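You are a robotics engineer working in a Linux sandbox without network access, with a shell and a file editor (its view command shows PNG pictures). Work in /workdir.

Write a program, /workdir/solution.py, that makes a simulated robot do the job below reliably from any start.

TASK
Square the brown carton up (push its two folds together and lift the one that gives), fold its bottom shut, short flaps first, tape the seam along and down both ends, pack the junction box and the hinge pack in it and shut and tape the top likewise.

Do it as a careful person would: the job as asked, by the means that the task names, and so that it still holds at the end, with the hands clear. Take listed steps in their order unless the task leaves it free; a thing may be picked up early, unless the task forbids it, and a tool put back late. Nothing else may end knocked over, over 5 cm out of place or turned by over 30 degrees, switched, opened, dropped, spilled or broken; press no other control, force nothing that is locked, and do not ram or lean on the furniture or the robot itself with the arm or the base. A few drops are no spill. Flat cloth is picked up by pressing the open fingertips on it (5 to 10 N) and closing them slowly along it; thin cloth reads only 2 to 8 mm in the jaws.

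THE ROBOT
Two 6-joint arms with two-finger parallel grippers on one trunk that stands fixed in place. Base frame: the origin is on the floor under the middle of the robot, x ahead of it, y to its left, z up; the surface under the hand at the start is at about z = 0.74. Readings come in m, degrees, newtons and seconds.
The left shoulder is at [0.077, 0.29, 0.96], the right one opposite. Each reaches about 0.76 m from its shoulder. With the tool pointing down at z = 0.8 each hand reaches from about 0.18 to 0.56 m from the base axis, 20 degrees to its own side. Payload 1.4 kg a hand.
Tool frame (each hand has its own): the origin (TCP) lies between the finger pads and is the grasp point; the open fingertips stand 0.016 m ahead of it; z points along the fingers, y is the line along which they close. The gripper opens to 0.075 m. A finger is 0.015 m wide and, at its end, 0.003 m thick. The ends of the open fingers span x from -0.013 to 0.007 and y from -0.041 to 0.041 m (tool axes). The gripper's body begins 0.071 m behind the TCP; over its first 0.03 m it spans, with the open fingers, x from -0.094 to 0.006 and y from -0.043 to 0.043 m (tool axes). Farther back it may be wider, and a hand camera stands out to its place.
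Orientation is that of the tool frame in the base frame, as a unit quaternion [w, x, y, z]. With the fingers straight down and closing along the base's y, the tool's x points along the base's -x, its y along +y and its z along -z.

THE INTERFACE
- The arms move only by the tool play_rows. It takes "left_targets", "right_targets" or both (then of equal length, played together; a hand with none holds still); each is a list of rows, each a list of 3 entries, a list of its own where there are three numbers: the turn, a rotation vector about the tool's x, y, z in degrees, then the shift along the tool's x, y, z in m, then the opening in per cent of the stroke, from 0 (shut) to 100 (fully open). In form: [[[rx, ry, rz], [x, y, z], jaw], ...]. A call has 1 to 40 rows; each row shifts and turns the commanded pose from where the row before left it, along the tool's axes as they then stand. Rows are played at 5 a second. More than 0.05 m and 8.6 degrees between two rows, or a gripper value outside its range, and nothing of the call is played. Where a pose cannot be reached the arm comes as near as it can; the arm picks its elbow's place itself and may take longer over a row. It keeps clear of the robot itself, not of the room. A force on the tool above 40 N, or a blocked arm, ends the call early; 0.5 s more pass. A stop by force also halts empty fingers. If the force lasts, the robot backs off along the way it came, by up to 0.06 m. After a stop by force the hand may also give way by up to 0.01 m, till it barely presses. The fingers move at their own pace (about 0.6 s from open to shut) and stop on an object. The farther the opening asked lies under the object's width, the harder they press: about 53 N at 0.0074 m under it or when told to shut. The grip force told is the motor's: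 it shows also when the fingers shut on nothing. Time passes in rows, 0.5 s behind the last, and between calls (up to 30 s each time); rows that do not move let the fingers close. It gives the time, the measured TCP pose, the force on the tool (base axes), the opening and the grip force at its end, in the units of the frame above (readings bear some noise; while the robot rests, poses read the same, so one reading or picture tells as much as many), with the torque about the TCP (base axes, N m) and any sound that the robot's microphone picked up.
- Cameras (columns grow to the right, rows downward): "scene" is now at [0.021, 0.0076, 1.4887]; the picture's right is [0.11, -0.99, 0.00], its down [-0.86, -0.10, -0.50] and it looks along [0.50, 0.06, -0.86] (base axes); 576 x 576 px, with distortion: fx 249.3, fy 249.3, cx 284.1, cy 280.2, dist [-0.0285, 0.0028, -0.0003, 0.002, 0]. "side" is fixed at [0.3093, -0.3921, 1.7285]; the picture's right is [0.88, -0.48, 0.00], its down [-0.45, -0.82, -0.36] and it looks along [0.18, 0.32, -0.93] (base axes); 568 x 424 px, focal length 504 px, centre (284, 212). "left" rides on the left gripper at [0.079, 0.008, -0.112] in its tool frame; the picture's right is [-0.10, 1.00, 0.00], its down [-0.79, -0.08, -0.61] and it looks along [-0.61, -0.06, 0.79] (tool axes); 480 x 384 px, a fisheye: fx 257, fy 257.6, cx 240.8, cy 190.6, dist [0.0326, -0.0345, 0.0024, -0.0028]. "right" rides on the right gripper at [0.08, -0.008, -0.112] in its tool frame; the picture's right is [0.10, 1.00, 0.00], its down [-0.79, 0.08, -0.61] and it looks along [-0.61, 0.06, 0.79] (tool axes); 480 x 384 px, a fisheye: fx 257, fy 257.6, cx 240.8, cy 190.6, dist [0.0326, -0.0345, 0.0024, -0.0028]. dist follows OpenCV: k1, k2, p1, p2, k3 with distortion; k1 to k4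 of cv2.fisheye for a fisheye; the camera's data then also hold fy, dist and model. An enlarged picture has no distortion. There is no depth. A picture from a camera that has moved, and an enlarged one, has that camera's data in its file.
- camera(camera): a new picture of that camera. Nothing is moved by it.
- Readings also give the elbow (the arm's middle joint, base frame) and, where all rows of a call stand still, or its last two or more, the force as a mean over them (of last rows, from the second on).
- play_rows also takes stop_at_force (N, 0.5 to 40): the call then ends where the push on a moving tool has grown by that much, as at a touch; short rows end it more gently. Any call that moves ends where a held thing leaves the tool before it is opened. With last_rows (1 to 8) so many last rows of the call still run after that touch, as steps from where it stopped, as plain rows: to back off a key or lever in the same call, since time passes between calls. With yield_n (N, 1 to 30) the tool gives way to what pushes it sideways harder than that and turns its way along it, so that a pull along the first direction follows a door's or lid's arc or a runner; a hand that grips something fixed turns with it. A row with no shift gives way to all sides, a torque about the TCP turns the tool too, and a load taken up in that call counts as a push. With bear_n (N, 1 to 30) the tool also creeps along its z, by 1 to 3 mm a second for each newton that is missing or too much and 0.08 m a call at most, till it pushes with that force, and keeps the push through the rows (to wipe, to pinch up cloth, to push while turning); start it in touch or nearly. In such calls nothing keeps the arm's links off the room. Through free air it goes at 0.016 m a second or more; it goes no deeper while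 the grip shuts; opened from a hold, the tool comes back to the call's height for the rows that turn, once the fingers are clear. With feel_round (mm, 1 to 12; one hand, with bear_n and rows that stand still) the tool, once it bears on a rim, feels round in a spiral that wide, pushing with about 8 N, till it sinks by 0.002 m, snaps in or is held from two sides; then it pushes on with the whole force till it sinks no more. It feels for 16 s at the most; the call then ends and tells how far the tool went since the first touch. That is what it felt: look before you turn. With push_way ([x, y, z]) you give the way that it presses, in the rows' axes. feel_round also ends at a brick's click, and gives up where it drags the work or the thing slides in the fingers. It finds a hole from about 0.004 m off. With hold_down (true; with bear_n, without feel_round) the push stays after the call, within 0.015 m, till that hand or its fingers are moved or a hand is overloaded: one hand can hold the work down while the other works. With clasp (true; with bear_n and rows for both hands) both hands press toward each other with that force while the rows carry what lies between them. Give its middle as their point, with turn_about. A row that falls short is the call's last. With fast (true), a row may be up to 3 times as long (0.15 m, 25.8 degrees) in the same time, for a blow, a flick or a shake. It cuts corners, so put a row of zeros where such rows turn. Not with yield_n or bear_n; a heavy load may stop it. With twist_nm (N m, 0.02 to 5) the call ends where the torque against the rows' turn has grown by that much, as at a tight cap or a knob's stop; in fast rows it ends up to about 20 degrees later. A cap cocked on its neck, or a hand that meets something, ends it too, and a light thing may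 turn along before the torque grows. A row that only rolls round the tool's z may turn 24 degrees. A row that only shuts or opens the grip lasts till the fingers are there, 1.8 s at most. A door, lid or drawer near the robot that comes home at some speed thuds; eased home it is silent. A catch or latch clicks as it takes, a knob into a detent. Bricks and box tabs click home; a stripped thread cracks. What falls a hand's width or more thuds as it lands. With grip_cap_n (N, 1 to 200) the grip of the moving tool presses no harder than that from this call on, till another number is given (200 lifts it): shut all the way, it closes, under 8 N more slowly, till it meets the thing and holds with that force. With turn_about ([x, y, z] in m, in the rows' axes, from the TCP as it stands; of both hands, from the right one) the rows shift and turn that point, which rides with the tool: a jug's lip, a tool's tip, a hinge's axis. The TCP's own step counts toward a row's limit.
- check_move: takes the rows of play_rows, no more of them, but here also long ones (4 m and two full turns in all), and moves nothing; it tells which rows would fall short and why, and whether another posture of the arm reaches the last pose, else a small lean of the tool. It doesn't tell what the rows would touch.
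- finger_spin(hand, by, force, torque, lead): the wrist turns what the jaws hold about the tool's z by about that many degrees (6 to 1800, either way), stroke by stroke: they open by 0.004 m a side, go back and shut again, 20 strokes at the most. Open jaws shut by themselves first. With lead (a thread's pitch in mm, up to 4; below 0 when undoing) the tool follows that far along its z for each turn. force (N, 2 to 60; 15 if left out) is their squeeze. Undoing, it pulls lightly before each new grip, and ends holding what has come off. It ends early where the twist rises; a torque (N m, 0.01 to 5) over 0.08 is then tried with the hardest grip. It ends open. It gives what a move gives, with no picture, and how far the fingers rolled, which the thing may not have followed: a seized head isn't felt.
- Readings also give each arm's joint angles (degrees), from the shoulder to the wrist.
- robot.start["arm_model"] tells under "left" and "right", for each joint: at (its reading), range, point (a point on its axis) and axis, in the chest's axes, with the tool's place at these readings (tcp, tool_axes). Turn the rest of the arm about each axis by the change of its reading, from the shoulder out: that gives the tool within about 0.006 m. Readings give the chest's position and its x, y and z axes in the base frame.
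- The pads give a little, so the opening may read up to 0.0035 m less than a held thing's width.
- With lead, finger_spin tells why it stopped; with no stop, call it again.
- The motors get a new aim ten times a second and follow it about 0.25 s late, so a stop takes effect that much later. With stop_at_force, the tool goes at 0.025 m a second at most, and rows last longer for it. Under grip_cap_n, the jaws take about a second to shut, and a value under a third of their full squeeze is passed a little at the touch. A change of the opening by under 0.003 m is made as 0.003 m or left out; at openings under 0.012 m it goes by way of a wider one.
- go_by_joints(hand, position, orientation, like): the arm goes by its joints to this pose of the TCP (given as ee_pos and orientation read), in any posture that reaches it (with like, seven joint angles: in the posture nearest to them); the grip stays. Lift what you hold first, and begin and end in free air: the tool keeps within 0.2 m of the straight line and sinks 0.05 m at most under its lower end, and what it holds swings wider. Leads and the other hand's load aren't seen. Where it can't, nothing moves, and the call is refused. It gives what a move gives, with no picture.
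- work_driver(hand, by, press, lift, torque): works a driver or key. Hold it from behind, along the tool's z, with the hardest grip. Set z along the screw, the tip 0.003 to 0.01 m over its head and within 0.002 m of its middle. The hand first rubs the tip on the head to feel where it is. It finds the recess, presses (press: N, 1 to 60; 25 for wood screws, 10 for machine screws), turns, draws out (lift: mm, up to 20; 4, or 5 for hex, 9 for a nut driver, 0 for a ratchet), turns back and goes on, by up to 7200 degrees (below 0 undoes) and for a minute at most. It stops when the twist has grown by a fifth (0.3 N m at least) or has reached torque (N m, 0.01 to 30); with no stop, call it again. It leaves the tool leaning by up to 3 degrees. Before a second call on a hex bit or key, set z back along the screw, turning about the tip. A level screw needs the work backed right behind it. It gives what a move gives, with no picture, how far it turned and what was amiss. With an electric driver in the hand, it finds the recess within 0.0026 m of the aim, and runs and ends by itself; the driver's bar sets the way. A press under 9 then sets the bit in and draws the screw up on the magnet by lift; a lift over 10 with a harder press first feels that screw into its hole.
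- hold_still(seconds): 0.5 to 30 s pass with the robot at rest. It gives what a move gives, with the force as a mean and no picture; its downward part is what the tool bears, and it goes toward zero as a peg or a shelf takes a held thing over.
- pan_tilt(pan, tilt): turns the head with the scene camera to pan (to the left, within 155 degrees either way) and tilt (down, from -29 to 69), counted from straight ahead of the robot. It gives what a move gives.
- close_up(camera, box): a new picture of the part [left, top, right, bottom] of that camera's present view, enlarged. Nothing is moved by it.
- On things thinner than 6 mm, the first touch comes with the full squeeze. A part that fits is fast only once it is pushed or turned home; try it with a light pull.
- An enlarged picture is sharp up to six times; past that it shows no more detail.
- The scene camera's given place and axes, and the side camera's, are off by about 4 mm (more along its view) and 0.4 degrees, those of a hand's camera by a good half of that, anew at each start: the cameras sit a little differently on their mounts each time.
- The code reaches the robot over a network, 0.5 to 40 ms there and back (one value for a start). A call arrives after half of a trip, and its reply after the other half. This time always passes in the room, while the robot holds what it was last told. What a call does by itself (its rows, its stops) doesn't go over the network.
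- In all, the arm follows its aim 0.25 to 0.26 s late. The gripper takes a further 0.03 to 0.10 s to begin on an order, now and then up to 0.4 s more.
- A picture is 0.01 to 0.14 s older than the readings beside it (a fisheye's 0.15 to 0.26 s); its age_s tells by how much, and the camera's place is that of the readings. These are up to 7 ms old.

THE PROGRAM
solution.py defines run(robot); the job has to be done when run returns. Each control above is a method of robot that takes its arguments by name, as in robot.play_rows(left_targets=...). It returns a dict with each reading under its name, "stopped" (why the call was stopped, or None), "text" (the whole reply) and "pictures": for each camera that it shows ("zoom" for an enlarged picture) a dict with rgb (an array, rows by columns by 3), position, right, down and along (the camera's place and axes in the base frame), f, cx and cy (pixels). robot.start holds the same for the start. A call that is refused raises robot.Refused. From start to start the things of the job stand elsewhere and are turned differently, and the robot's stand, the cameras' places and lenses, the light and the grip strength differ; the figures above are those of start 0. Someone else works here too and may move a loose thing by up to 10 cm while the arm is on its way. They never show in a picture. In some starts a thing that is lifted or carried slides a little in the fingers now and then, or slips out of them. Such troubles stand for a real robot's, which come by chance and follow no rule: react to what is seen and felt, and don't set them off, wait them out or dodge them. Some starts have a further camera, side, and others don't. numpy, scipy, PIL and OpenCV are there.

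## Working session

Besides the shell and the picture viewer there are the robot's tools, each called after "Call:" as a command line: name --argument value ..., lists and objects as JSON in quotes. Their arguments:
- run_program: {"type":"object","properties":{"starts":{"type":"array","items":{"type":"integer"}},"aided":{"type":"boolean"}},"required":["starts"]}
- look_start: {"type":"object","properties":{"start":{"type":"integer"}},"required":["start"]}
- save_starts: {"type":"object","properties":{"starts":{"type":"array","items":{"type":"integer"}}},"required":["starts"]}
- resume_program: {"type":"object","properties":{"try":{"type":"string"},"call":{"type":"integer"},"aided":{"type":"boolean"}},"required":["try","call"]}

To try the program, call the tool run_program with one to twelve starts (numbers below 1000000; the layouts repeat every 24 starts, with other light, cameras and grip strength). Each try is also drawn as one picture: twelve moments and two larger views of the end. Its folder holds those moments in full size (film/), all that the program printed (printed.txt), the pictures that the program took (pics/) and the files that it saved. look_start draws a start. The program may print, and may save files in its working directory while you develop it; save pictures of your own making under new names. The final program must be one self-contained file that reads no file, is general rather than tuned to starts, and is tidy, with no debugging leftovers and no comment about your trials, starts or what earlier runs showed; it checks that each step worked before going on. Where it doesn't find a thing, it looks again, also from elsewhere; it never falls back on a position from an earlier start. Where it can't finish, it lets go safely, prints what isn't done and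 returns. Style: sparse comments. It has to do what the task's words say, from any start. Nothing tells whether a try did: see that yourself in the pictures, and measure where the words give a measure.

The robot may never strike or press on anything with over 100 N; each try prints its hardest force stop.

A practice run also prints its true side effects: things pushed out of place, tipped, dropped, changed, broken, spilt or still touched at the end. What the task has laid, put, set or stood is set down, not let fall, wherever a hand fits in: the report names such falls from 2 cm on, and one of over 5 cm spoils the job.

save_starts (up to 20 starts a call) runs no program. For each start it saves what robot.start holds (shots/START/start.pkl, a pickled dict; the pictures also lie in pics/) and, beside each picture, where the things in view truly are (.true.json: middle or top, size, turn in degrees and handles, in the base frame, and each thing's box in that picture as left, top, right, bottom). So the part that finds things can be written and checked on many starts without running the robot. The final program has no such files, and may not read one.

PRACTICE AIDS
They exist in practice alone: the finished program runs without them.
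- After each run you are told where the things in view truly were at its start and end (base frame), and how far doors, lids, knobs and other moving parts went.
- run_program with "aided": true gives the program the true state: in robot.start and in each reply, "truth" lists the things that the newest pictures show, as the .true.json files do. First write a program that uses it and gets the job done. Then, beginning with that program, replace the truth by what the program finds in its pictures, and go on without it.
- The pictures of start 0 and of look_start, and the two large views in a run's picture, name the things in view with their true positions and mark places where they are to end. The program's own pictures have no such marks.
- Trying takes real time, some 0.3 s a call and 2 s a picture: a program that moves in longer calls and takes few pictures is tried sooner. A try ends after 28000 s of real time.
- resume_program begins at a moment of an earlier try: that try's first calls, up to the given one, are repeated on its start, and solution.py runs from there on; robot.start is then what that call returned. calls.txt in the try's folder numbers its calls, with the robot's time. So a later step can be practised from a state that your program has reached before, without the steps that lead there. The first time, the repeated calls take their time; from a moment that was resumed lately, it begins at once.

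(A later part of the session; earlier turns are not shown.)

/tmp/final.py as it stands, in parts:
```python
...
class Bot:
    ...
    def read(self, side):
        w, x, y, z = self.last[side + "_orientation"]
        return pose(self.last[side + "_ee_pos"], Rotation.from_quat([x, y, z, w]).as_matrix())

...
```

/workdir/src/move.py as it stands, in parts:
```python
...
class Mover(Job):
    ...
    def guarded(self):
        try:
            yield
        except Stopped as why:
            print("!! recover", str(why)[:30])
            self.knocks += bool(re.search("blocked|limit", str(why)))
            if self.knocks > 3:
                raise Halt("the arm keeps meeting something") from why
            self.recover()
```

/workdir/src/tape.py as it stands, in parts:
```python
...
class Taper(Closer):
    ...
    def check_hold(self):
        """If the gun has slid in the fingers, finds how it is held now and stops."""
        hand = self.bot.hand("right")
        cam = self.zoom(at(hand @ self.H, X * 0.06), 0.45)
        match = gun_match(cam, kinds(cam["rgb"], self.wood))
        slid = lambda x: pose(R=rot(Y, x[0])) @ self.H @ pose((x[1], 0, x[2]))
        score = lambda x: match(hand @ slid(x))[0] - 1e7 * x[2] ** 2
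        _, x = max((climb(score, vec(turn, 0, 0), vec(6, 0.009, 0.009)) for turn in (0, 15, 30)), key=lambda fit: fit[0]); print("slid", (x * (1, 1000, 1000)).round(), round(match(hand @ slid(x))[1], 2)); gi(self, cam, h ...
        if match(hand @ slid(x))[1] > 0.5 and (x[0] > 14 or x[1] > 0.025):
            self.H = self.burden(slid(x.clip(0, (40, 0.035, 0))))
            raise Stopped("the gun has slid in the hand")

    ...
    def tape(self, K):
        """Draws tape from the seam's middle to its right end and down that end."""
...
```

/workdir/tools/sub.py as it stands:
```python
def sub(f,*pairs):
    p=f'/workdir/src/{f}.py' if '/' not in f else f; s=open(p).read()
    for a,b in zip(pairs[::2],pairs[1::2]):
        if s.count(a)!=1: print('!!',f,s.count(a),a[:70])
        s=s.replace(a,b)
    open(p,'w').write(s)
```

Call:
run_program --starts '[191,203,18,5,2,14,30,37]' --aided true

```text
start 191: the program ran to its end; ended at 477 s after 263 calls; force stops 0; side effects: none; picture: runs/155_start191/film.png
truly, at the start (base frame, m): brown carton middle [0.444, -0.166, 0.733], turned -75.0 degrees; junction box middle [0.509, 0.003, 0.752], turned -160.0 degrees; brown carton inside top [0.405, -0.176, 0.804], turned -75.0 degrees; hinge pack middle [0.618, -0.035, 0.748], turned -118.0 degrees; brown carton left bottom flap middle [0.361, -0.157, 0.739], turned to 0.0 degrees (shut 90.0, open 0.0); brown carton front bottom flap middle [0.365, -0.187, 0.733], turned to 0.0 degrees (shut 90.0, open 0.0); brown carton left wall middle [0.436, -0.137, 0.739], turned to 2.0 degrees (shut 90.0, open 0.0); brown carton back bottom flap middle [0.401, -0.322, 0.742], turned to 0.0 degrees (shut 90.0, open 0.0); brown carton back wall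 middle [0.479, -0.301, 0.742], turned to 178.0 degrees (shut 90.0, open 0.0); brown carton left top flap middle [0.511, -0.117, 0.739], turned to 0.0 degrees (shut 90.0, open 0.0); brown carton front top flap middle [0.522, -0.145, 0.733], turned to 0.0 degrees (shut 90.0, open 0.0); brown carton back top flap middle [0.558, -0.281, 0.742], turned to 0.0 degrees (shut 90.0, open 0.0)
truly, at the end (base frame, m): brown carton middle [0.405, -0.034, 0.847], turned -107.0 degrees; junction box middle [0.603, 0.191, 0.752], turned 169.0 degrees; brown carton inside top [0.474, -0.055, 0.887], turned -107.0 degrees; hinge pack middle [0.491, 0.271, 0.748], turned -4.0 degrees; brown carton left bottom flap middle [0.503, 0.04, 0.925], turned to 0.5 degrees (shut 90.0, open 0.0); brown carton front bottom flap middle [0.405, -0.034, 0.929], turned to 0.5 degrees (shut 90.0, open 0.0); brown carton left wall middle [0.504, 0.04, 0.847], turned to 88.7 degrees (shut 90.0, open 0.0); brown carton left top flap middle [0.504, 0.041, 0.77], turned to -1.1 degrees (shut 90.0, open 0.0); brown carton back bottom flap middle [0.547, -0.081, 0.928], turned to -9.4 degrees (shut 90.0, open 0.0); brown carton front top flap middle [0.406, -0.034, 0.766], turned to 1.8 degrees (shut 90.0, open 0.0); brown carton back wall middle [0.541, -0.08, 0.847], turned to 91.3 degrees (shut 90.0, open 0.0); red tape gun middle [0.383, -0.67, 0.76], turned 8.0 degrees; brown carton back top flap middle [0.542, -0.08, 0.766], turned to -1.0 degrees (shut 90.0, open 0.0)
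truly, parts that move: brown carton left bottom flap turns from 90 (shut) to 0 (open) degrees: 0 at the start, 0 to 0.7 on the way, 0.5 at the end; brown carton front bottom flap turns from 90 (shut) to 0 (open) degrees: 0 at the start, 0 to 0.5 on the way, 0.5 at the end; brown carton left wall turns from 90 (shut) to 0 (open) degrees: 2 at the start, 2 to 135 on the way, 88.7 at the end; brown carton back bottom flap turns from 90 (shut) to 0 (open) degrees: 0 at the start, -28.7 to 0 on the way, -9.4 at the end; brown carton back wall turns from 90 (shut) to 0 (open) degrees: 178 at the start, 45 to 178 on the way, 91.3 at the end; brown carton left top flap turns from 90 (shut) to 0 (open) degrees: 0 at the start, -3 to 0 on the way, -1.1 at the end; brown carton front top flap turns from 90 (shut) to 0 (open) degrees: 0 at the start, 0 to 4.2 on the way, 1.8 at the end; brown carton back top flap turns from 90 (shut) to 0 (open) degrees: 0 at the start, -3.1 to 0.6 on the way, -1 at the end

start 203: the program ran to its end; ended at 491 s after 285 calls; force stops 0; side effects: none; picture: runs/155_start203/film.png
truly, at the start (base frame, m): brown carton middle [0.356, -0.25, 0.738], turned -115.0 degrees; junction box middle [0.441, 0.071, 0.757], turned -9.0 degrees; brown carton inside top [0.32, -0.233, 0.81], turned -115.0 degrees; hinge pack middle [0.548, 0.014, 0.753], turned 42.0 degrees; brown carton left wall middle [0.369, -0.223, 0.744], turned to 2.0 degrees (shut 90.0, open 0.0); brown carton back wall middle [0.297, -0.377, 0.747], turned to 178.0 degrees (shut 90.0, open 0.0); brown carton front bottom flap middle [0.283, -0.216, 0.738], turned to 0.0 degrees (shut 90.0, open 0.0); brown carton left bottom flap middle [0.299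, -0.19, 0.744], turned to 0.0 degrees (shut 90.0, open 0.0); brown carton front top flap middle [0.43, -0.285, 0.738], turned to 0.0 degrees (shut 90.0, open 0.0); brown carton left top flap middle [0.439, -0.256, 0.744], turned to 0.0 degrees (shut 90.0, open 0.0); brown carton back bottom flap middle [0.223, -0.342, 0.747], turned to 0.0 degrees (shut 90.0, open 0.0); brown carton back top flap middle [0.37, -0.411, 0.747], turned to 0.0 degrees (shut 90.0, open 0.0); red tape gun middle [0.371, -0.604, 0.765], turned -24.0 degrees; leaflet middle [0.698, -0.281, 0.869], turned -107.0 degrees
truly, at the end (base frame, m): junction box middle [0.48, 0.267, 0.757], turned -3.0 degrees; brown carton inside top [0.48, -0.048, 0.892], turned -106.0 degrees; hinge pack middle [0.591, 0.182, 0.753], turned -12.0 degrees; brown carton left bottom flap middle [0.507, 0.048, 0.93], turned to 0.4 degrees (shut 90.0, open 0.0); brown carton front bottom flap middle [0.411, -0.029, 0.934], turned to 0.3 degrees (shut 90.0, open 0.0); brown carton left wall middle [0.507, 0.048, 0.853], turned to 89.0 degrees (shut 90.0, open 0.0); brown carton left top flap middle [0.507, 0.049, 0.775], turned to -1.1 degrees (shut 90.0, open 0.0); brown carton back bottom flap middle [0.553, -0.072, 0.934], turned to -8.2 degrees (shut 90.0, open 0.0); brown carton front top flap middle [0.412, -0.029, 0.771], turned to 1.9 degrees (shut 90.0, open 0.0); red tape gun middle [0.373, -0.599, 0.765], turned -24.0 degrees; brown carton back wall middle [0.548, -0.07, 0.853], turned to 91.0 degrees (shut 90.0, open 0.0); brown carton back top flap middle [0.549, -0.07, 0.771], turned to -0.9 degrees (shut 90.0, open 0.0)
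truly, parts that move: brown carton left wall turns from 90 (shut) to 0 (open) degrees: 2 at the start, 2 to 135 on the way, 89 at the end; brown carton back wall turns from 90 (shut) to 0 (open) degrees: 178 at the start, 45 to 178 on the way, 91 at the end; brown carton front bottom flap turns from 90 (shut) to 0 (open) degrees: 0 at the start, 0 to 0.3 on the way, 0.3 at the end; brown carton left bottom flap turns from 90 (shut) to 0 (open) degrees: 0 at the start, 0 to 0.4 on the way, 0.4 at the end; brown carton front top flap turns from 90 (shut) to 0 (open) degrees: 0 at the start, 0 to 4.4 on the way, 1.9 at the end; brown carton left top flap turns from 90 (shut) to 0 (open) degrees: 0 at the start, -3.5 to 0 on the way, -1.1 at the end; brown carton back bottom flap turns from 90 (shut) to 0 (open) degrees: 0 at the start, -27.5 to 0 on the way, -8.2 at the end; brown carton back top flap turns from 90 (shut) to 0 (open) degrees: 0 at the start, -3.6 to 0.6 on the way, -0.9 at the end

start 18: the program ran to its end; ended at 427 s after 244 calls; force stops 0; side effects: none; picture: runs/155_start18/film.png
truly, at the start (base frame, m): brown carton middle [0.348, -0.097, 0.742], turned -71.0 degrees; junction box middle [0.33, 0.09, 0.761], turned 3.0 degrees; brown carton inside top [0.311, -0.11, 0.814], turned -71.0 degrees; hinge pack middle [0.479, 0.093, 0.757], turned 113.0 degrees; brown carton back wall middle [0.393, -0.23, 0.751], turned to 178.0 degrees (shut 90.0, open 0.0); brown carton back top flap middle [0.47, -0.203, 0.751], turned to 0.0 degrees (shut 90.0, open 0.0); brown carton back bottom flap middle [0.316, -0.256, 0.751], turned to 0.0 degrees (shut 90.0, open 0.0); brown carton left wall middle [0.338, -0.069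, 0.748], turned to 2.0 degrees (shut 90.0, open 0.0); brown carton front top flap middle [0.425, -0.071, 0.742], turned to 0.0 degrees (shut 90.0, open 0.0); brown carton front bottom flap middle [0.271, -0.124, 0.742], turned to 0.0 degrees (shut 90.0, open 0.0); brown carton left top flap middle [0.412, -0.044, 0.748], turned to 0.0 degrees (shut 90.0, open 0.0); brown carton left bottom flap middle [0.265, -0.094, 0.748], turned to 0.0 degrees (shut 90.0, open 0.0); leaflet middle [0.656, -0.202, 0.873], turned -95.0 degrees; red tape gun middle [0.315, -0.486, 0.769], turned 1.0 degrees
truly, at the end (base frame, m): brown carton middle [0.35, -0.012, 0.857], turned -105.0 degrees; junction box middle [0.508, 0.293, 0.761], turned -1.0 degrees; brown carton inside top [0.419, -0.03, 0.896], turned -105.0 degrees; hinge pack middle [0.564, 0.147, 0.757], turned 164.0 degrees; brown carton left bottom flap middle [0.445, 0.064, 0.934], turned to 0.3 degrees (shut 90.0, open 0.0); brown carton front bottom flap middle [0.35, -0.012, 0.938], turned to 0.7 degrees (shut 90.0, open 0.0); brown carton left wall middle [0.445, 0.065, 0.857], turned to 86.9 degrees (shut 90.0, open 0.0); brown carton left top flap middle [0.445, 0.065, 0.779], turned to -1.1 degrees (shut 90.0, open 0.0); brown carton back bottom flap middle [0.493, -0.057, 0.938], turned to -9.8 degrees (shut 90.0, open 0.0); brown carton front top flap middle [0.351, -0.012, 0.775], turned to 1.9 degrees (shut 90.0, open 0.0); brown carton back wall middle [0.487, -0.056, 0.857], turned to 93.1 degrees (shut 90.0, open 0.0); red tape gun middle [0.349, -0.499, 0.769], turned 1.0 degrees; brown carton back top flap middle [0.487, -0.056, 0.775], turned to -0.9 degrees (shut 90.0, open 0.0)
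truly, parts that move: brown carton back wall turns from 90 (shut) to 0 (open) degrees: 178 at the start, 45 to 178 on the way, 93.1 at the end; brown carton back top flap turns from 90 (shut) to 0 (open) degrees: 0 at the start, -3.7 to 0.6 on the way, -0.9 at the end; brown carton back bottom flap turns from 90 (shut) to 0 (open) degrees: 0 at the start, -31.1 to 0 on the way, -9.8 at the end; brown carton left wall turns from 90 (shut) to 0 (open) degrees: 2 at the start, 2 to 135 on the way, 86.9 at the end; brown carton front top flap turns from 90 (shut) to 0 (open) degrees: 0 at the start, 0 to 4.2 on the way, 1.9 at the end; brown carton front bottom flap turns from 90 (shut) to 0 (open) degrees: 0 at the start, 0 to 0.8 on the way, 0.7 at the end; brown carton left top flap turns from 90 (shut) to 0 (open) degrees: 0 at the start, -3.5 to 0 on the way, -1.1 at the end; brown carton left bottom flap turns from 90 (shut) to 0 (open) degrees: 0 at the start, 0 to 0.4 on the way, 0.3 at the end

start 5: the program ran to its end; ended at 476 s after 276 calls; force stops 0; side effects: none; picture: runs/155_start5/film.png
truly, at the start (base frame, m): brown carton middle [0.451, -0.142, 0.738], turned -101.0 degrees; junction box middle [0.484, 0.085, 0.757], turned 159.0 degrees; brown carton inside top [0.412, -0.134, 0.809], turned -101.0 degrees; hinge pack middle [0.627, 0.098, 0.753], turned -151.0 degrees; brown carton back bottom flap middle [0.343, -0.263, 0.746], turned to 0.0 degrees (shut 90.0, open 0.0); brown carton back wall middle [0.423, -0.279, 0.746], turned to 178.0 degrees (shut 90.0, open 0.0); brown carton front bottom flap middle [0.371, -0.126, 0.738], turned to 0.0 degrees (shut 90.0, open 0.0); brown carton left bottom flap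 middle [0.381, -0.097, 0.744], turned to 0.0 degrees (shut 90.0, open 0.0); brown carton left wall middle [0.457, -0.113, 0.744], turned to 2.0 degrees (shut 90.0, open 0.0); brown carton back top flap middle [0.503, -0.295, 0.746], turned to 0.0 degrees (shut 90.0, open 0.0); brown carton front top flap middle [0.531, -0.158, 0.738], turned to 0.0 degrees (shut 90.0, open 0.0); brown carton left top flap middle [0.533, -0.128, 0.744], turned to 0.0 degrees (shut 90.0, open 0.0); red tape gun middle [0.431, -0.527, 0.765], turned -1.0 degrees
truly, at the end (base frame, m): junction box middle [0.501, 0.283, 0.757], turned 176.0 degrees; brown carton inside top [0.464, -0.043, 0.892], turned -105.0 degrees; hinge pack middle [0.578, 0.179, 0.753], turned 166.0 degrees; brown carton left bottom flap middle [0.49, 0.055, 0.93], turned to 0.4 degrees (shut 90.0, open 0.0); brown carton front bottom flap middle [0.395, -0.025, 0.934], turned to 0.3 degrees (shut 90.0, open 0.0); brown carton left wall middle [0.49, 0.055, 0.852], turned to 89.5 degrees (shut 90.0, open 0.0); brown carton left top flap middle [0.49, 0.055, 0.775], turned to 0.4 degrees (shut 90.0, open 0.0); brown carton back bottom flap middle [0.544, -0.065, 0.932], turned to -18.1 degrees (shut 90.0, open 0.0); brown carton front top flap middle [0.396, -0.025, 0.771], turned to 1.4 degrees (shut 90.0, open 0.0); brown carton back wall middle [0.534, -0.062, 0.852], turned to 90.5 degrees (shut 90.0, open 0.0); brown carton back top flap middle [0.534, -0.063, 0.771], turned to -0.3 degrees (shut 90.0, open 0.0); red tape gun middle [0.468, -0.54, 0.765], turned -2.0 degrees
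truly, parts that move: brown carton back bottom flap turns from 90 (shut) to 0 (open) degrees: 0 at the start, -42.5 to 0 on the way, -18.1 at the end; brown carton back wall turns from 90 (shut) to 0 (open) degrees: 178 at the start, 45 to 178 on the way, 90.5 at the end; brown carton front bottom flap turns from 90 (shut) to 0 (open) degrees: 0 at the start, 0 to 0.3 on the way, 0.3 at the end; brown carton left bottom flap turns from 90 (shut) to 0 (open) degrees: 0 at the start, 0 to 0.4 on the way, 0.4 at the end; brown carton left wall turns from 90 (shut) to 0 (open) degrees: 2 at the start, 2 to 135 on the way, 89.5 at the end; brown carton back top flap turns from 90 (shut) to 0 (open) degrees: 0 at the start, -4 to 0.6 on the way, -0.3 at the end; brown carton front top flap turns from 90 (shut) to 0 (open) degrees: 0 at the start, 0 to 4.7 on the way, 1.4 at the end; brown carton left top flap turns from 90 (shut) to 0 (open) degrees: 0 at the start, -3.9 to 0.4 on the way, 0.4 at the end

start 2: the program ran to its end; ended at 449 s after 250 calls; force stops 0; side effects: none; picture: runs/155_start2/film.png
truly, at the start (base frame, m): brown carton middle [0.451, -0.108, 0.741], turned -91.0 degrees; junction box middle [0.464, 0.092, 0.761], turned -3.0 degrees; brown carton inside top [0.411, -0.108, 0.813], turned -91.0 degrees; hinge pack middle [0.573, 0.054, 0.757], turned 57.0 degrees; brown carton back bottom flap middle [0.368, -0.247, 0.75], turned to 0.0 degrees (shut 90.0, open 0.0); brown carton front bottom flap middle [0.37, -0.107, 0.741], turned to 0.0 degrees (shut 90.0, open 0.0); brown carton back wall middle [0.449, -0.248, 0.75], turned to 178.0 degrees (shut 90.0, open 0.0); brown carton left bottom flap middle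 [0.374, -0.077, 0.748], turned to 0.0 degrees (shut 90.0, open 0.0); brown carton left wall middle [0.451, -0.078, 0.748], turned to 2.0 degrees (shut 90.0, open 0.0); brown carton back top flap middle [0.53, -0.249, 0.75], turned to 0.0 degrees (shut 90.0, open 0.0); brown carton front top flap middle [0.532, -0.109, 0.741], turned to 0.0 degrees (shut 90.0, open 0.0); brown carton left top flap middle [0.529, -0.079, 0.748], turned to 0.0 degrees (shut 90.0, open 0.0); red tape gun middle [0.415, -0.498, 0.769], turned 11.0 degrees; leaflet middle [0.757, -0.242, 0.872], turned -103.0 degrees
truly, at the end (base frame, m): brown carton middle [0.399, -0.024, 0.856], turned -107.0 degrees; junction box middle [0.508, 0.284, 0.761], turned -1.0 degrees; brown carton inside top [0.468, -0.045, 0.896], turned -107.0 degrees; hinge pack middle [0.596, 0.182, 0.757], turned -12.0 degrees; brown carton left bottom flap middle [0.498, 0.053, 0.934], turned to 0.3 degrees (shut 90.0, open 0.0); brown carton front bottom flap middle [0.4, -0.024, 0.938], turned to 0.7 degrees (shut 90.0, open 0.0); brown carton left wall middle [0.498, 0.053, 0.856], turned to 90.0 degrees (shut 90.0, open 0.0); brown carton left top flap middle [0.498, 0.052, 0.779], turned to 1.1 degrees (shut 90.0, open 0.0); brown carton back bottom flap middle [0.542, -0.067, 0.937], turned to -8.3 degrees (shut 90.0, open 0.0); brown carton front top flap middle [0.401, -0.024, 0.775], turned to 1.9 degrees (shut 90.0, open 0.0); brown carton back wall middle [0.537, -0.065, 0.856], turned to 90.0 degrees (shut 90.0, open 0.0); brown carton back top flap middle [0.538, -0.065, 0.775], turned to -0.9 degrees (shut 90.0, open 0.0); red tape gun middle [0.453, -0.501, 0.769], turned 11.0 degrees
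truly, parts that move: brown carton back bottom flap turns from 90 (shut) to 0 (open) degrees: 0 at the start, -26.5 to 0 on the way, -8.3 at the end; brown carton front bottom flap turns from 90 (shut) to 0 (open) degrees: 0 at the start, 0 to 0.7 on the way, 0.7 at the end; brown carton back wall turns from 90 (shut) to 0 (open) degrees: 178 at the start, 45 to 178 on the way, 90 at the end; brown carton left bottom flap turns from 90 (shut) to 0 (open) degrees: 0 at the start, 0 to 0.4 on the way, 0.3 at the end; brown carton left wall turns from 90 (shut) to 0 (open) degrees: 2 at the start, 2 to 135 on the way, 90 at the end; brown carton back top flap turns from 90 (shut) to 0 (open) degrees: 0 at the start, -3.5 to 0.6 on the way, -0.9 at the end; brown carton front top flap turns from 90 (shut) to 0 (open) degrees: 0 at the start, 0 to 4 on the way, 1.9 at the end; brown carton left top flap turns from 90 (shut) to 0 (open) degrees: 0 at the start, -3.4 to 1.1 on the way, 1.1 at the end

start 14: the program ran to its end; ended at 428 s after 244 calls; force stops 0; side effects: none; picture: runs/155_start14/film.png
truly, at the start (base frame, m): brown carton middle [0.487, -0.181, 0.732], turned -112.0 degrees; junction box middle [0.371, 0.148, 0.751], turned -108.0 degrees; brown carton inside top [0.45, -0.166, 0.804], turned -112.0 degrees; hinge pack middle [0.494, 0.15, 0.747], turned 26.0 degrees; brown carton back bottom flap middle [0.358, -0.279, 0.741], turned to 0.0 degrees (shut 90.0, open 0.0); brown carton back wall middle [0.433, -0.311, 0.741], turned to 178.0 degrees (shut 90.0, open 0.0); brown carton front bottom flap middle [0.411, -0.15, 0.732], turned to 0.0 degrees (shut 90.0, open 0.0); brown carton left bottom flap middle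 [0.427, -0.124, 0.738], turned to 0.0 degrees (shut 90.0, open 0.0); brown carton left wall middle [0.498, -0.154, 0.738], turned to 2.0 degrees (shut 90.0, open 0.0); brown carton back top flap middle [0.508, -0.342, 0.741], turned to 0.0 degrees (shut 90.0, open 0.0); brown carton front top flap middle [0.562, -0.212, 0.732], turned to 0.0 degrees (shut 90.0, open 0.0); brown carton left top flap middle [0.57, -0.183, 0.738], turned to 0.0 degrees (shut 90.0, open 0.0); red tape gun middle [0.529, -0.509, 0.759], turned 20.0 degrees; leaflet middle [0.724, -0.052, 0.863], turned -80.0 degrees
truly, at the end (base frame, m): brown carton middle [0.398, -0.029, 0.847], turned -106.0 degrees; junction box middle [0.507, 0.338, 0.751], turned 5.0 degrees; brown carton inside top [0.466, -0.049, 0.886], turned -106.0 degrees; hinge pack middle [0.511, 0.237, 0.747], turned -8.0 degrees; brown carton left bottom flap middle [0.496, 0.048, 0.924], turned to 0.1 degrees (shut 90.0, open 0.0); brown carton front bottom flap middle [0.398, -0.029, 0.928], turned to 0.9 degrees (shut 90.0, open 0.0); brown carton left wall middle [0.496, 0.048, 0.847], turned to 89.7 degrees (shut 90.0, open 0.0); brown carton left top flap middle [0.496, 0.049, 0.769], turned to -1.1 degrees (shut 90.0, open 0.0); brown carton back bottom flap middle [0.541, -0.072, 0.928], turned to -9.9 degrees (shut 90.0, open 0.0); brown carton front top flap middle [0.399, -0.029, 0.766], turned to 1.6 degrees (shut 90.0, open 0.0); brown carton back wall middle [0.535, -0.07, 0.847], turned to 90.3 degrees (shut 90.0, open 0.0); brown carton back top flap middle [0.536, -0.07, 0.766], turned to -1.1 degrees (shut 90.0, open 0.0)
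truly, parts that move: brown carton back bottom flap turns from 90 (shut) to 0 (open) degrees: 0 at the start, -28.9 to 0 on the way, -9.9 at the end; brown carton back wall turns from 90 (shut) to 0 (open) degrees: 178 at the start, 45 to 178 on the way, 90.3 at the end; brown carton front bottom flap turns from 90 (shut) to 0 (open) degrees: 0 at the start, 0 to 0.9 on the way, 0.9 at the end; brown carton left bottom flap turns from 90 (shut) to 0 (open) degrees: 0 at the start, 0 to 0.4 on the way, 0.1 at the end; brown carton left wall turns from 90 (shut) to 0 (open) degrees: 2 at the start, 2 to 135 on the way, 89.7 at the end; brown carton back top flap turns from 90 (shut) to 0 (open) degrees: 0 at the start, -3 to 0.6 on the way, -1.1 at the end; brown carton front top flap turns from 90 (shut) to 0 (open) degrees: 0 at the start, 0 to 3.5 on the way, 1.6 at the end; brown carton left top flap turns from 90 (shut) to 0 (open) degrees: 0 at the start, -2.9 to 0 on the way, -1.1 at the end

start 30: the program ran to its end; ended at 500 s after 275 calls; force stops 0; side effects: none; picture: runs/155_start30/film.png
truly, at the start (base frame, m): brown carton middle [0.535, -0.228, 0.75], turned -124.0 degrees; junction box middle [0.564, -0.003, 0.769], turned -119.0 degrees; brown carton inside top [0.502, -0.206, 0.822], turned -124.0 degrees; hinge pack middle [0.673, -0.049, 0.765], turned -93.0 degrees; brown carton back bottom flap middle [0.389, -0.299, 0.759], turned to 0.0 degrees (shut 90.0, open 0.0); brown carton right bottom flap middle [0.376, -0.326, 0.752], turned to -0.0 degrees (shut 90.0, open 0.0); brown carton back wall middle [0.457, -0.344, 0.759], turned to 178.0 degrees (shut 90.0, open 0.0); brown carton front bottom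 flap middle [0.467, -0.183, 0.75], turned to 0.0 degrees (shut 90.0, open 0.0); brown carton left bottom flap middle [0.487, -0.16, 0.756], turned to 0.0 degrees (shut 90.0, open 0.0); brown carton left wall middle [0.551, -0.202, 0.756], turned to 2.0 degrees (shut 90.0, open 0.0); brown carton back top flap middle [0.525, -0.389, 0.759], turned to 0.0 degrees (shut 90.0, open 0.0); brown carton front top flap middle [0.602, -0.272, 0.75], turned to 0.0 degrees (shut 90.0, open 0.0); brown carton left top flap middle [0.616, -0.245, 0.756], turned to 0.0 degrees (shut 90.0, open 0.0)
truly, at the end (base frame, m): brown carton middle [0.432, -0.024, 0.865], turned -106.0 degrees; junction box middle [0.538, 0.267, 0.769], turned 176.0 degrees; brown carton inside top [0.5, -0.043, 0.904], turned -106.0 degrees; hinge pack middle [0.631, 0.176, 0.765], turned -13.0 degrees; brown carton left bottom flap middle [0.529, 0.053, 0.942], turned to 0.5 degrees (shut 90.0, open 0.0); brown carton front bottom flap middle [0.432, -0.024, 0.946], turned to 0.5 degrees (shut 90.0, open 0.0); brown carton left wall middle [0.529, 0.054, 0.865], turned to 89.3 degrees (shut 90.0, open 0.0); brown carton left top flap middle [0.529, 0.054, 0.787], turned to -1.2 degrees (shut 90.0, open 0.0); brown carton front top flap middle [0.432, -0.024, 0.783], turned to 1.5 degrees (shut 90.0, open 0.0); brown carton back bottom flap middle [0.577, -0.067, 0.945], turned to -12.9 degrees (shut 90.0, open 0.0); brown carton back wall middle [0.569, -0.065, 0.865], turned to 90.7 degrees (shut 90.0, open 0.0); brown carton back top flap middle [0.57, -0.065, 0.783], turned to -0.7 degrees (shut 90.0, open 0.0)
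truly, parts that move: brown carton back bottom flap turns from 90 (shut) to 0 (open) degrees: 0 at the start, -36.9 to 0 on the way, -12.9 at the end; brown carton right bottom flap turns from 90 (shut) to 0 (open) degrees: -0 at the start, -0.1 to -0 on the way, -0.1 at the end; brown carton back wall turns from 90 (shut) to 0 (open) degrees: 178 at the start, 45 to 178 on the way, 90.7 at the end; brown carton front bottom flap turns from 90 (shut) to 0 (open) degrees: 0 at the start, 0 to 0.5 on the way, 0.5 at the end; brown carton left bottom flap turns from 90 (shut) to 0 (open) degrees: 0 at the start, 0 to 1 on the way, 0.5 at the end; brown carton left wall turns from 90 (shut) to 0 (open) degrees: 2 at the start, 2 to 135 on the way, 89.3 at the end; brown carton back top flap turns from 90 (shut) to 0 (open) degrees: 0 at the start, -1.7 to 0.6 on the way, -0.7 at the end; brown carton front top flap turns from 90 (shut) to 0 (open) degrees: 0 at the start, 0 to 4.8 on the way, 1.5 at the end

start 37: the program ran to its end; ended at 397 s after 229 calls; force stops 0; side effects: none; picture: runs/155_start37/film.png
truly, at the start (base frame, m): brown carton middle [0.513, -0.072, 0.745], turned -68.0 degrees; junction box middle [0.408, 0.182, 0.764], turned -131.0 degrees; brown carton inside top [0.476, -0.086, 0.817], turned -68.0 degrees; hinge pack middle [0.588, 0.184, 0.76], turned -113.0 degrees; red tape gun middle [0.524, -0.426, 0.772], turned -8.0 degrees; brown carton right bottom flap middle [0.504, -0.258, 0.747], turned to -0.0 degrees (shut 90.0, open 0.0); brown carton back bottom flap middle [0.489, -0.232, 0.754], turned to 0.0 degrees (shut 90.0, open 0.0); brown carton back wall middle [0.565, -0.201, 0.754], turned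 to 178.0 degrees (shut 90.0, open 0.0)
truly, at the end (base frame, m): brown carton middle [0.409, -0.019, 0.86], turned -105.0 degrees; junction box middle [0.495, 0.381, 0.764], turned -170.0 degrees; brown carton inside top [0.479, -0.038, 0.899], turned -105.0 degrees; hinge pack middle [0.588, 0.184, 0.76], turned -113.0 degrees; brown carton left bottom flap middle [0.505, 0.059, 0.937], turned to 0.4 degrees (shut 90.0, open 0.0); brown carton front bottom flap middle [0.41, -0.019, 0.941], turned to 0.9 degrees (shut 90.0, open 0.0); brown carton left wall middle [0.505, 0.059, 0.86], turned to 88.8 degrees (shut 90.0, open 0.0); brown carton left top flap middle [0.505, 0.059, 0.782], turned to 0.7 degrees (shut 90.0, open 0.0); brown carton front top flap middle [0.41, -0.019, 0.778], turned to 1.4 degrees (shut 90.0, open 0.0); brown carton back bottom flap middle [0.558, -0.062, 0.94], turned to -17.2 degrees (shut 90.0, open 0.0); brown carton back wall middle [0.547, -0.059, 0.86], turned to 91.2 degrees (shut 90.0, open 0.0); brown carton back top flap middle [0.548, -0.059, 0.778], turned to -0.3 degrees (shut 90.0, open 0.0)
truly, parts that move: brown carton right bottom flap turns from 90 (shut) to 0 (open) degrees: -0 at the start, -0 to -0 on the way, -0 at the end; brown carton back bottom flap turns from 90 (shut) to 0 (open) degrees: 0 at the start, -40.8 to 0 on the way, -17.2 at the end; brown carton back wall turns from 90 (shut) to 0 (open) degrees: 178 at the start, 45 to 178 on the way, 91.2 at the end; brown carton left wall turns from 90 (shut) to 0 (open) degrees: 2 at the start, 2 to 135 on the way, 88.8 at the end; brown carton front bottom flap turns from 90 (shut) to 0 (open) degrees: 0 at the start, 0 to 0.9 on the way, 0.9 at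 the end; brown carton left bottom flap turns from 90 (shut) to 0 (open) degrees: 0 at the start, 0 to 0.5 on the way, 0.4 at the end; brown carton left top flap turns from 90 (shut) to 0 (open) degrees: 0 at the start, -1.6 to 0.7 on the way, 0.7 at the end; brown carton front top flap turns from 90 (shut) to 0 (open) degrees: 0 at the start, 0 to 5.9 on the way, 1.4 at the end
```

```bash
cd /workdir && for d in runs/155_*; do echo == $d; sed -n '/^TRY/,$p' $d/out.txt | grep -E "^(TRY|slid|RESULT|LOST|!!|HALT)" | sed 's/!! recover the gun has slid in the hand/SLID/; s/!! recover //' | cut -c1-90 | tr '\n' ' ' | sed 's/TRY/\nTRY/g' | tr -s ' '; echo; done
```

```text
== runs/155_start14

TRY 0 0 slid [-2. -3. 5.] 0.57 UNNOTICED slid [-1. -7. 7.] 0.45 RESULT [12. -3. 0.] 0 1.0 
TRY 30 0.033 slid [31. 28. 3.] 0.8 SLID slid [0. 1. 7.] 0.63 RESULT [24. -8. 0.] 0 1.0 
TRY 21 0.013 slid [21. 8. 3.] 0.71 SLID slid [-0. 2. 7.] 0.62 RESULT [ 22. -11. 0.] -1 1.0 
TRY 12 0.022 slid [13. 17. 4.] 0.73 UNNOTICED slid [13. 15. 7.] 0.58 RESULT [32. -2. 0.] -1 1.0 
== runs/155_start18

TRY 0 0 slid [ 5. -4. 5.] 0.58 UNNOTICED slid [ 6. -3. 11.] 0.49 RESULT [ 11. -12. 0.] 0 1.0 
TRY 30 0.033 slid [34. 35. 1.] 0.77 SLID slid [ 0. -0. 4.] 0.64 RESULT [ 17. -15. 0.] 1 1.0 
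TRY 34 0.019 slid [37. 20. 3.] 0.7 SLID slid [0. 1. 5.] 0.64 RESULT [ 13. -14. 0.] -1 1.0 
TRY 6 0.023 slid [ 9. 21. 3.] 0.71 UNNOTICED slid [ 9. 21. 6.] 0.55 RESULT [ 34. -12. 0.] 0 1.0 
== runs/155_start191

TRY 0 0 slid [ 2. -10. 10.] 0.46 UNNOTICED slid [ 3. -7. 12.] 0.63 RESULT [ 10. -16. 0.] -1 1.0 
TRY 30 0.033 slid [42. 17. 11.] 0.54 SLID slid [ 5. 3. 11.] 0.73 RESULT [ 50. -21. 0.] -7 1.0 
TRY 17 0.015 !! stopped stopped in row 11 (right hand): the held thing left the tool; the commanded pos stopped in row 11 (right hand) LOST !! moved tape gun slid [ 0. 3. -1.] 0.52 RESULT [15. -3. 0.] 0 1.0 
TRY 2 0.029 !! stopped stopped in row 8 (right hand): the held thing left the tool; the commanded pose stopped in row 8 (right hand): LOST RESULT [ 23. -16. 0.] -1 1.0 
== runs/155_start2

TRY 0 0 slid [ 3. -10. 7.] 0.48 UNNOTICED slid [ 5. -7. 11.] 0.5 RESULT [ 11. -10. 0.] 0 1.0 
TRY 30 0.033 slid [36. 24. 4.] 0.6 SLID slid [-1. -2. 9.] 0.67 RESULT [21. -7. 0.] -1 1.0 
TRY 33 0.015 slid [38. 6. 5.] 0.56 SLID slid [-1. -5. 8.] 0.68 RESULT [22. -6. 0.] 0 1.0 
TRY 9 0.03 slid [13. 22. 6.] 0.58 UNNOTICED slid [12. 24. 8.] 0.62 RESULT [38. -3. 0.] -1 1.0 
== runs/155_start203

TRY 0 0 slid [ 2. -11. 11.] 0.53 UNNOTICED slid [ 0. -14. 7.] 0.28 RESULT [ 5. -13. 0.] -1 1.0 
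TRY 30 0.033 slid [34. 31. 13.] 0.75 SLID slid [-2. 3. 10.] 0.66 RESULT [ 17. -26. 0.] -1 1.0 
TRY 28 0.009 slid [34. 0. 7.] 0.67 SLID slid [-0. 7. 9.] 0.61 !! stopped stopped in row 19 (right hand): the held thing left the tool; the commanded pos LOST RESULT [0. 3. 0.] 1 1.0 
TRY 1 0.022 !! stopped stopped in row 1 (right hand): the held thing left the tool; the commanded pose stopped in row 1 (right hand): LOST !! moved tape gun RESULT [3. 5. 0.] 1 1.0 
== runs/155_start30

TRY 0 0 !! stopped stopped in row 8 (right hand): the held thing left the tool; the commanded pose stopped in row 8 (right hand): LOST RESULT [ 2. -4. 0.] -1 1.0 
TRY 30 0.033 slid [30. 23. 5.] 0.68 SLID slid [-0. 9. 7.] 0.6 RESULT [ 27. -22. 0.] -1 1.0 
TRY 20 0.011 slid [22. 2. 5.] 0.58 SLID slid [0. 6. 8.] 0.53 RESULT [ 21. -20. 0.] -1 1.0 
TRY 2 0.031 slid [ 3. 17. 5.] 0.64 UNNOTICED slid [ 2. 24. 6.] 0.44 RESULT [ 37. -21. 0.] 0 1.0 
== runs/155_start37

TRY 0 0 slid [-4. -4. 6.] 0.56 UNNOTICED slid [ -5. -10. 4.] 0.18 RESULT [ 5. -7. 0.] 0 1.0 
TRY 30 0.033 slid [26. 31. 1.] 0.83 SLID slid [ 1. -4. 4.] 0.43 RESULT [ 18. -11. 0.] 0 1.0 
TRY 37 0.013 slid [37. 9. 3.] 0.75 SLID slid [-0. -4. 4.] 0.47 RESULT [ 20. -11. 0.] 0 1.0 
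TRY 13 0.025 slid [10. 21. 3.] 0.72 UNNOTICED slid [10. 15. 3.] 0.34 RESULT [ 35. -15. 0.] 0 1.0 
== runs/155_start5

TRY 0 0 slid [ 2. -9. 9.] 0.54 UNNOTICED slid [ 2. -5. 10.] 0.4 RESULT [ 7. -13. 0.] 0 1.0 
TRY 30 0.033 slid [34. 24. 6.] 0.77 SLID slid [0. 0. 9.] 0.69 RESULT [ 26. -15. 0.] -1 1.0 
TRY 30 0.011 slid [32. 2. 7.] 0.67 SLID slid [ 0. -1. 10.] 0.7 RESULT [ 22. -16. 0.] 0 1.0 
TRY 6 0.028 slid [ 9. 19. 8.] 0.69 UNNOTICED slid [ 8. 19. 9.] 0.56 RESULT [ 37. -14. 0.] 0 1.0 
```

```bash
cd /workdir && python3 - <<'E'
exec(open('tools/sub.py').read())
sub('/workdir/src/tape.py','x[1] > 0.025','x[1] > 0.016')
E
cp -r src src_bak_155; python3 tools/final.py; cp solution.py final_156.py; grep -n "def check_hold" -A16 solution.py; grep -n "print" solution.py
```

```text
1989 lines; (120, 143) (140, 41) (160, 0) (180, 0) semicolons [1759]
undefined {'gi'}
unknown attrs set()
1752:    def check_hold(self):
1753-        """If the gun has slid in the fingers, finds how it is held now and stops."""
1754-        hand = self.bot.hand("right")
1755-        cam = self.zoom(at(hand @ self.H, X * 0.06), 0.45)
1756-        match = gun_match(cam, kinds(cam["rgb"], self.wood))
1757-        slid = lambda x: pose(R=rot(Y, x[0])) @ self.H @ pose((x[1], 0, x[2]))
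1758-        score = lambda x: match(hand @ slid(x))[0] - 1e7 * x[2] ** 2
1759-        _, x = max((climb(score, vec(turn, 0, 0), vec(6, 0.009, 0.009)) for turn in (0, 15, 30)), key=lambda fit: fit[0]); gi(self, cam, hand, self.H, slid(x))
1760-        if match(hand @ slid(x))[1] > 0.5 and (x[0] > 14 or x[1] > 0.016):
1761-            self.H = self.burden(slid(x.clip(0, (40, 0.035, 0))))
1762-            raise Stopped("the gun has slid in the hand")
1763-
1764-    def lay_gun(self):
1765-        way = gun_way(shifted(self.gun_place, self.astray), self.H)
1766-        self.carry_gun(shifted(way[-1], Z * 0.025))
1767-        self.check_hold()
1768-        self.bot.go("right", way[-1], speed=0.03, rest=1)
827:        blue, printed = cam["blue"] * (cam["shade"][..., :2].sum(-1) < -0.09), name == "hinge pack"
828:        weight = pale - cam["wood"] + cam["card"] * (1.3 * screened - 1) + blue * (1 if printed else -1)
832:                return cv2.mean(weight, cover(cam, [box if printed else box[1::2]]))[0] + contrast(cam, box[[1, 3, 7, 5, 1]])
833:            clue = pale * cam["bench"] * (1 - screened) * (blue if printed else 1)
1982:        print(f"Stopped because {why}. Not done: {', '.join(name for name, _ in steps)}.")
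```

Call:
run_program --starts '[204,205,206,207,208,209,210,211,212,213,214,215]'

```text
start 204: the program crashed; ended at 458 s after 248 calls; force stops 0; side effects: carton back bottom is still touched; carton front bottom is still touched; tape gun is still touched; picture: runs/156_start204/film.png
truly, at the start (base frame, m): junction box middle [0.508, 0.024, 0.755], turned -85.0 degrees; brown carton inside top [0.506, -0.158, 0.807], turned -120.0 degrees; hinge pack middle [0.652, 0.101, 0.751], turned 86.0 degrees; brown carton back bottom flap middle [0.4, -0.259, 0.744], turned to 0.0 degrees (shut 90.0, open 0.0); brown carton right bottom flap middle [0.389, -0.287, 0.738], turned to -0.0 degrees (shut 90.0, open 0.0); brown carton front bottom flap middle [0.47, -0.137, 0.736], turned to 0.0 degrees (shut 90.0, open 0.0); brown carton back wall middle [0.471, -0.299, 0.744], turned to 178.0 degrees (shut 90.0, open 0.0); brown carton left bottom flap middle [0.488, -0.113, 0.742], turned to 0.0 degrees (shut 90.0, open 0.0); brown carton left wall middle [0.555, -0.151, 0.742], turned to 2.0 degrees (shut 90.0, open 0.0); brown carton back top flap middle [0.542, -0.339, 0.744], turned to 0.0 degrees (shut 90.0, open 0.0); brown carton front top flap middle [0.611, -0.218, 0.736], turned to 0.0 degrees (shut 90.0, open 0.0); brown carton left top flap middle [0.623, -0.189, 0.742], turned to 0.0 degrees (shut 90.0, open 0.0)
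truly, at the end (base frame, m): brown carton middle [0.429, -0.026, 0.85], turned -106.0 degrees; junction box middle [0.505, 0.301, 0.755], turned 1.0 degrees; brown carton inside top [0.498, -0.046, 0.89], turned -106.0 degrees; hinge pack middle [0.587, 0.2, 0.751], turned 170.0 degrees; brown carton left bottom flap middle [0.515, 0.017, 0.892], turned to 90.0 degrees (shut 90.0, open 0.0); brown carton left wall middle [0.525, 0.051, 0.85], turned to 88.8 degrees (shut 90.0, open 0.0); brown carton front bottom flap middle [0.463, -0.036, 0.896], turned to 90.3 degrees (shut 90.0, open 0.0); brown carton back bottom flap middle [0.532, -0.058, 0.896], turned to 90.3 degrees (shut 90.0, open 0.0); brown carton back wall middle [0.566, -0.068, 0.85], turned to 91.2 degrees (shut 90.0, open 0.0); red tape gun middle [0.595, -0.504, 0.9], turned 0.0 degrees; brown carton left top flap middle [0.525, 0.051, 0.773], turned to 0.1 degrees (shut 90.0, open 0.0); brown carton right bottom flap middle [0.48, -0.111, 0.892], turned to 90.0 degrees (shut 90.0, open 0.0); brown carton front top flap middle [0.429, -0.026, 0.769], turned to 0.9 degrees (shut 90.0, open 0.0); brown carton back top flap middle [0.566, -0.068, 0.769], turned to 0.4 degrees (shut 90.0, open 0.0); brown carton right wall middle [0.47, -0.145, 0.85], turned to 88.8 degrees (shut 90.0, open 0.0); leaflet middle [0.836, -0.223, 0.867], turned -98.0 degrees
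truly, parts that move: brown carton back bottom flap turns from 90 (shut) to 0 (open) degrees: 0 at the start, -36.8 to 90.3 on the way, 90.3 at the end; brown carton right bottom flap turns from 90 (shut) to 0 (open) degrees: -0 at the start, -0 to 152.5 on the way, 90 at the end; brown carton front bottom flap turns from 90 (shut) to 0 (open) degrees: 0 at the start, -0.3 to 90.3 on the way, 90.3 at the end; brown carton back wall turns from 90 (shut) to 0 (open) degrees: 178 at the start, 45 to 178 on the way, 91.2 at the end; brown carton left bottom flap turns from 90 (shut) to 0 (open) degrees: 0 at the start, 0 to 104 on the way, 90 at the end; brown carton left wall turns from 90 (shut) to 0 (open) degrees: 2 at the start, 2 to 135 on the way, 88.8 at the end; brown carton back top flap turns from 90 (shut) to 0 (open) degrees: 0 at the start, -3.3 to 1.3 on the way, 0.4 at the end; brown carton front top flap turns from 90 (shut) to 0 (open) degrees: 0 at the start, -0.2 to 3.8 on the way, 0.9 at the end
Stopped because name 'gi' is not defined. Not done: shut and tape the bottom, turn the carton over, pack the goods, shut and tape the top.
Traceback (most recent call last):
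  File "solution.py", line 1979, in run
    steps[0][1]()
    ~~~~~~~~~~~^^
  File "solution.py", line 1958, in shut_bottom
    self.seal()
    ~~~~~~~~~^^
  File "solution.py", line 1849, in seal
    self.tape_half()
    ~~~~~~~~~~~~~~^^
  File "solution.py", line 1838, in tape_half
    done |= self.tape(self.carton[0])
            ~~~~~~~~~^^^^^^^^^^^^^^^^
  File "solution.py", line 1802, in tape
    self.check_hold()
    ~~~~~~~~~~~~~~~^^
  File "solution.py", line 1759, in check_hold
    _, x = max((climb(score, vec(turn, 0, 0), vec(6, 0.009, 0.009)) for turn in (0, 15, 30)), key=lambda fit: fit[0]); gi(self, cam, hand, self.H, slid(x))
                                                                                                                       ^^
NameError: name 'gi' is not defined

During handling of the above exception, another exception occurred:

Traceback (most recent call last):
  File "solution.py", line 1986, in run
    work.recover()
    ~~~~~~~~~~~~^^
  File "solution.py", line 1828, in recover
    self.lay_gun()
    ~~~~~~~~~~~~^^
  File "solution.py", line 1767, in lay_gun
    self.check_hold()
    ~~~~~~~~~~~~~~~^^
  File "solution.py", line 1759, in check_hold
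    _, x = max((climb(score, vec(turn, 0, 0), vec(6, 0.009, 0.009)) for turn in (0, 15, 30)), key=lambda fit: fit[0]); gi(self, cam, hand, self.H, slid(x))
                                                                                                                       ^^
NameError: name 'gi' is not defined

start 205: the program crashed; ended at 350 s after 193 calls; force stops 0; side effects: carton back bottom is still touched; carton front bottom is still touched; tape gun is still touched; picture: runs/156_start205/film.png
truly, at the start (base frame, m): brown carton middle [0.462, -0.121, 0.739], turned -68.0 degrees; junction box middle [0.358, 0.132, 0.758], turned -131.0 degrees; brown carton inside top [0.426, -0.136, 0.811], turned -68.0 degrees; hinge pack middle [0.537, 0.134, 0.754], turned -113.0 degrees; red tape gun middle [0.473, -0.476, 0.766], turned -8.0 degrees; brown carton back bottom flap middle [0.439, -0.282, 0.748], turned to 0.0 degrees (shut 90.0, open 0.0); brown carton back wall middle [0.515, -0.251, 0.748], turned to 178.0 degrees (shut 90.0, open 0.0); brown carton front bottom flap middle [0.387, -0.152, 0.739], turned to 0.0 degrees (shut 90.0, open 0.0)
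truly, at the end (base frame, m): brown carton middle [0.4, -0.019, 0.854], turned -109.0 degrees; junction box middle [0.493, 0.384, 0.758], turned -169.0 degrees; brown carton inside top [0.468, -0.042, 0.893], turned -109.0 degrees; hinge pack middle [0.501, 0.283, 0.754], turned -2.0 degrees; brown carton left bottom flap middle [0.489, 0.019, 0.895], turned to 90.0 degrees (shut 90.0, open 0.0); brown carton left wall middle [0.501, 0.052, 0.854], turned to 88.5 degrees (shut 90.0, open 0.0); brown carton front bottom flap middle [0.434, -0.031, 0.899], turned to 90.3 degrees (shut 90.0, open 0.0); brown carton back bottom flap middle [0.501, -0.058, 0.899], turned to 90.3 degrees (shut 90.0, open 0.0); brown carton back wall middle [0.535, -0.069, 0.854], turned to 91.5 degrees (shut 90.0, open 0.0); red tape gun middle [0.558, -0.493, 0.905], turned -7.0 degrees; brown carton left top flap middle [0.501, 0.052, 0.776], turned to -0.3 degrees (shut 90.0, open 0.0); brown carton right bottom flap middle [0.447, -0.107, 0.895], turned to 90.0 degrees (shut 90.0, open 0.0); brown carton front top flap middle [0.401, -0.019, 0.772], turned to 0.9 degrees (shut 90.0, open 0.0); brown carton back top flap middle [0.535, -0.069, 0.772], turned to 0.4 degrees (shut 90.0, open 0.0); brown carton right wall middle [0.434, -0.14, 0.854], turned to 88.5 degrees (shut 90.0, open 0.0); leaflet middle [0.756, -0.034, 0.87], turned -84.0 degrees
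truly, parts that move: brown carton back bottom flap turns from 90 (shut) to 0 (open) degrees: 0 at the start, -37.3 to 90.3 on the way, 90.3 at the end; brown carton back wall turns from 90 (shut) to 0 (open) degrees: 178 at the start, 45 to 178 on the way, 91.5 at the end; brown carton front bottom flap turns from 90 (shut) to 0 (open) degrees: 0 at the start, -0.6 to 90.3 on the way, 90.3 at the end; brown carton back top flap turns from 90 (shut) to 0 (open) degrees: 0 at the start, -1.6 to 1.6 on the way, 0.4 at the end; brown carton left bottom flap turns from 90 (shut) to 0 (open) degrees: 0 at the start, 0 to 100.1 on the way, 90 at the end; brown carton left wall turns from 90 (shut) to 0 (open) degrees: 2 at the start, 2 to 135 on the way, 88.5 at the end; brown carton left top flap turns from 90 (shut) to 0 (open) degrees: 0 at the start, -1.6 to 0 on the way, -0.3 at the end; brown carton front top flap turns from 90 (shut) to 0 (open) degrees: 0 at the start, -0.7 to 3.3 on the way, 0.9 at the end
Stopped because name 'gi' is not defined. Not done: shut and tape the bottom, turn the carton over, pack the goods, shut and tape the top.
Traceback (most recent call last):
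  File "solution.py", line 1979, in run
    steps[0][1]()
    ~~~~~~~~~~~^^
  File "solution.py", line 1958, in shut_bottom
    self.seal()
    ~~~~~~~~~^^
  File "solution.py", line 1849, in seal
    self.tape_half()
    ~~~~~~~~~~~~~~^^
  File "solution.py", line 1838, in tape_half
    done |= self.tape(self.carton[0])
            ~~~~~~~~~^^^^^^^^^^^^^^^^
  File "solution.py", line 1802, in tape
    self.check_hold()
    ~~~~~~~~~~~~~~~^^
  File "solution.py", line 1759, in check_hold
    _, x = max((climb(score, vec(turn, 0, 0), vec(6, 0.009, 0.009)) for turn in (0, 15, 30)), key=lambda fit: fit[0]); gi(self, cam, hand, self.H, slid(x))
                                                                                                                       ^^
NameError: name 'gi' is not defined

During handling of the above exception, another exception occurred:

Traceback (most recent call last):
  File "solution.py", line 1986, in run
    work.recover()
    ~~~~~~~~~~~~^^
  File "solution.py", line 1828, in recover
    self.lay_gun()
    ~~~~~~~~~~~~^^
  File "solution.py", line 1767, in lay_gun
    self.check_hold()
    ~~~~~~~~~~~~~~~^^
  File "solution.py", line 1759, in check_hold
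    _, x = max((climb(score, vec(turn, 0, 0), vec(6, 0.009, 0.009)) for turn in (0, 15, 30)), key=lambda fit: fit[0]); gi(self, cam, hand, self.H, slid(x))
                                                                                                                       ^^
NameError: name 'gi' is not defined

start 206: the program crashed; ended at 345 s after 193 calls; force stops 0; side effects: carton back bottom is still touched; carton front bottom is still touched; tape gun is still touched; picture: runs/156_start206/film.png
truly, at the start (base frame, m): brown carton middle [0.482, -0.132, 0.745], turned -112.0 degrees; junction box middle [0.366, 0.198, 0.764], turned -108.0 degrees; brown carton inside top [0.445, -0.116, 0.817], turned -112.0 degrees; hinge pack middle [0.49, 0.199, 0.76], turned 26.0 degrees; brown carton right bottom flap middle [0.345, -0.259, 0.747], turned to -0.0 degrees (shut 90.0, open 0.0); brown carton right wall middle [0.417, -0.289, 0.747], turned to 2.0 degrees (shut 90.0, open 0.0); brown carton back bottom flap middle [0.353, -0.23, 0.754], turned to 0.0 degrees (shut 90.0, open 0.0); brown carton back wall middle [0.428, -0.261, 0.754], turned to 178.0 degrees (shut 90.0, open 0.0); red tape gun middle [0.524, -0.459, 0.772], turned 20.0 degrees; brown carton back top flap middle [0.504, -0.292, 0.754], turned to 0.0 degrees (shut 90.0, open 0.0)
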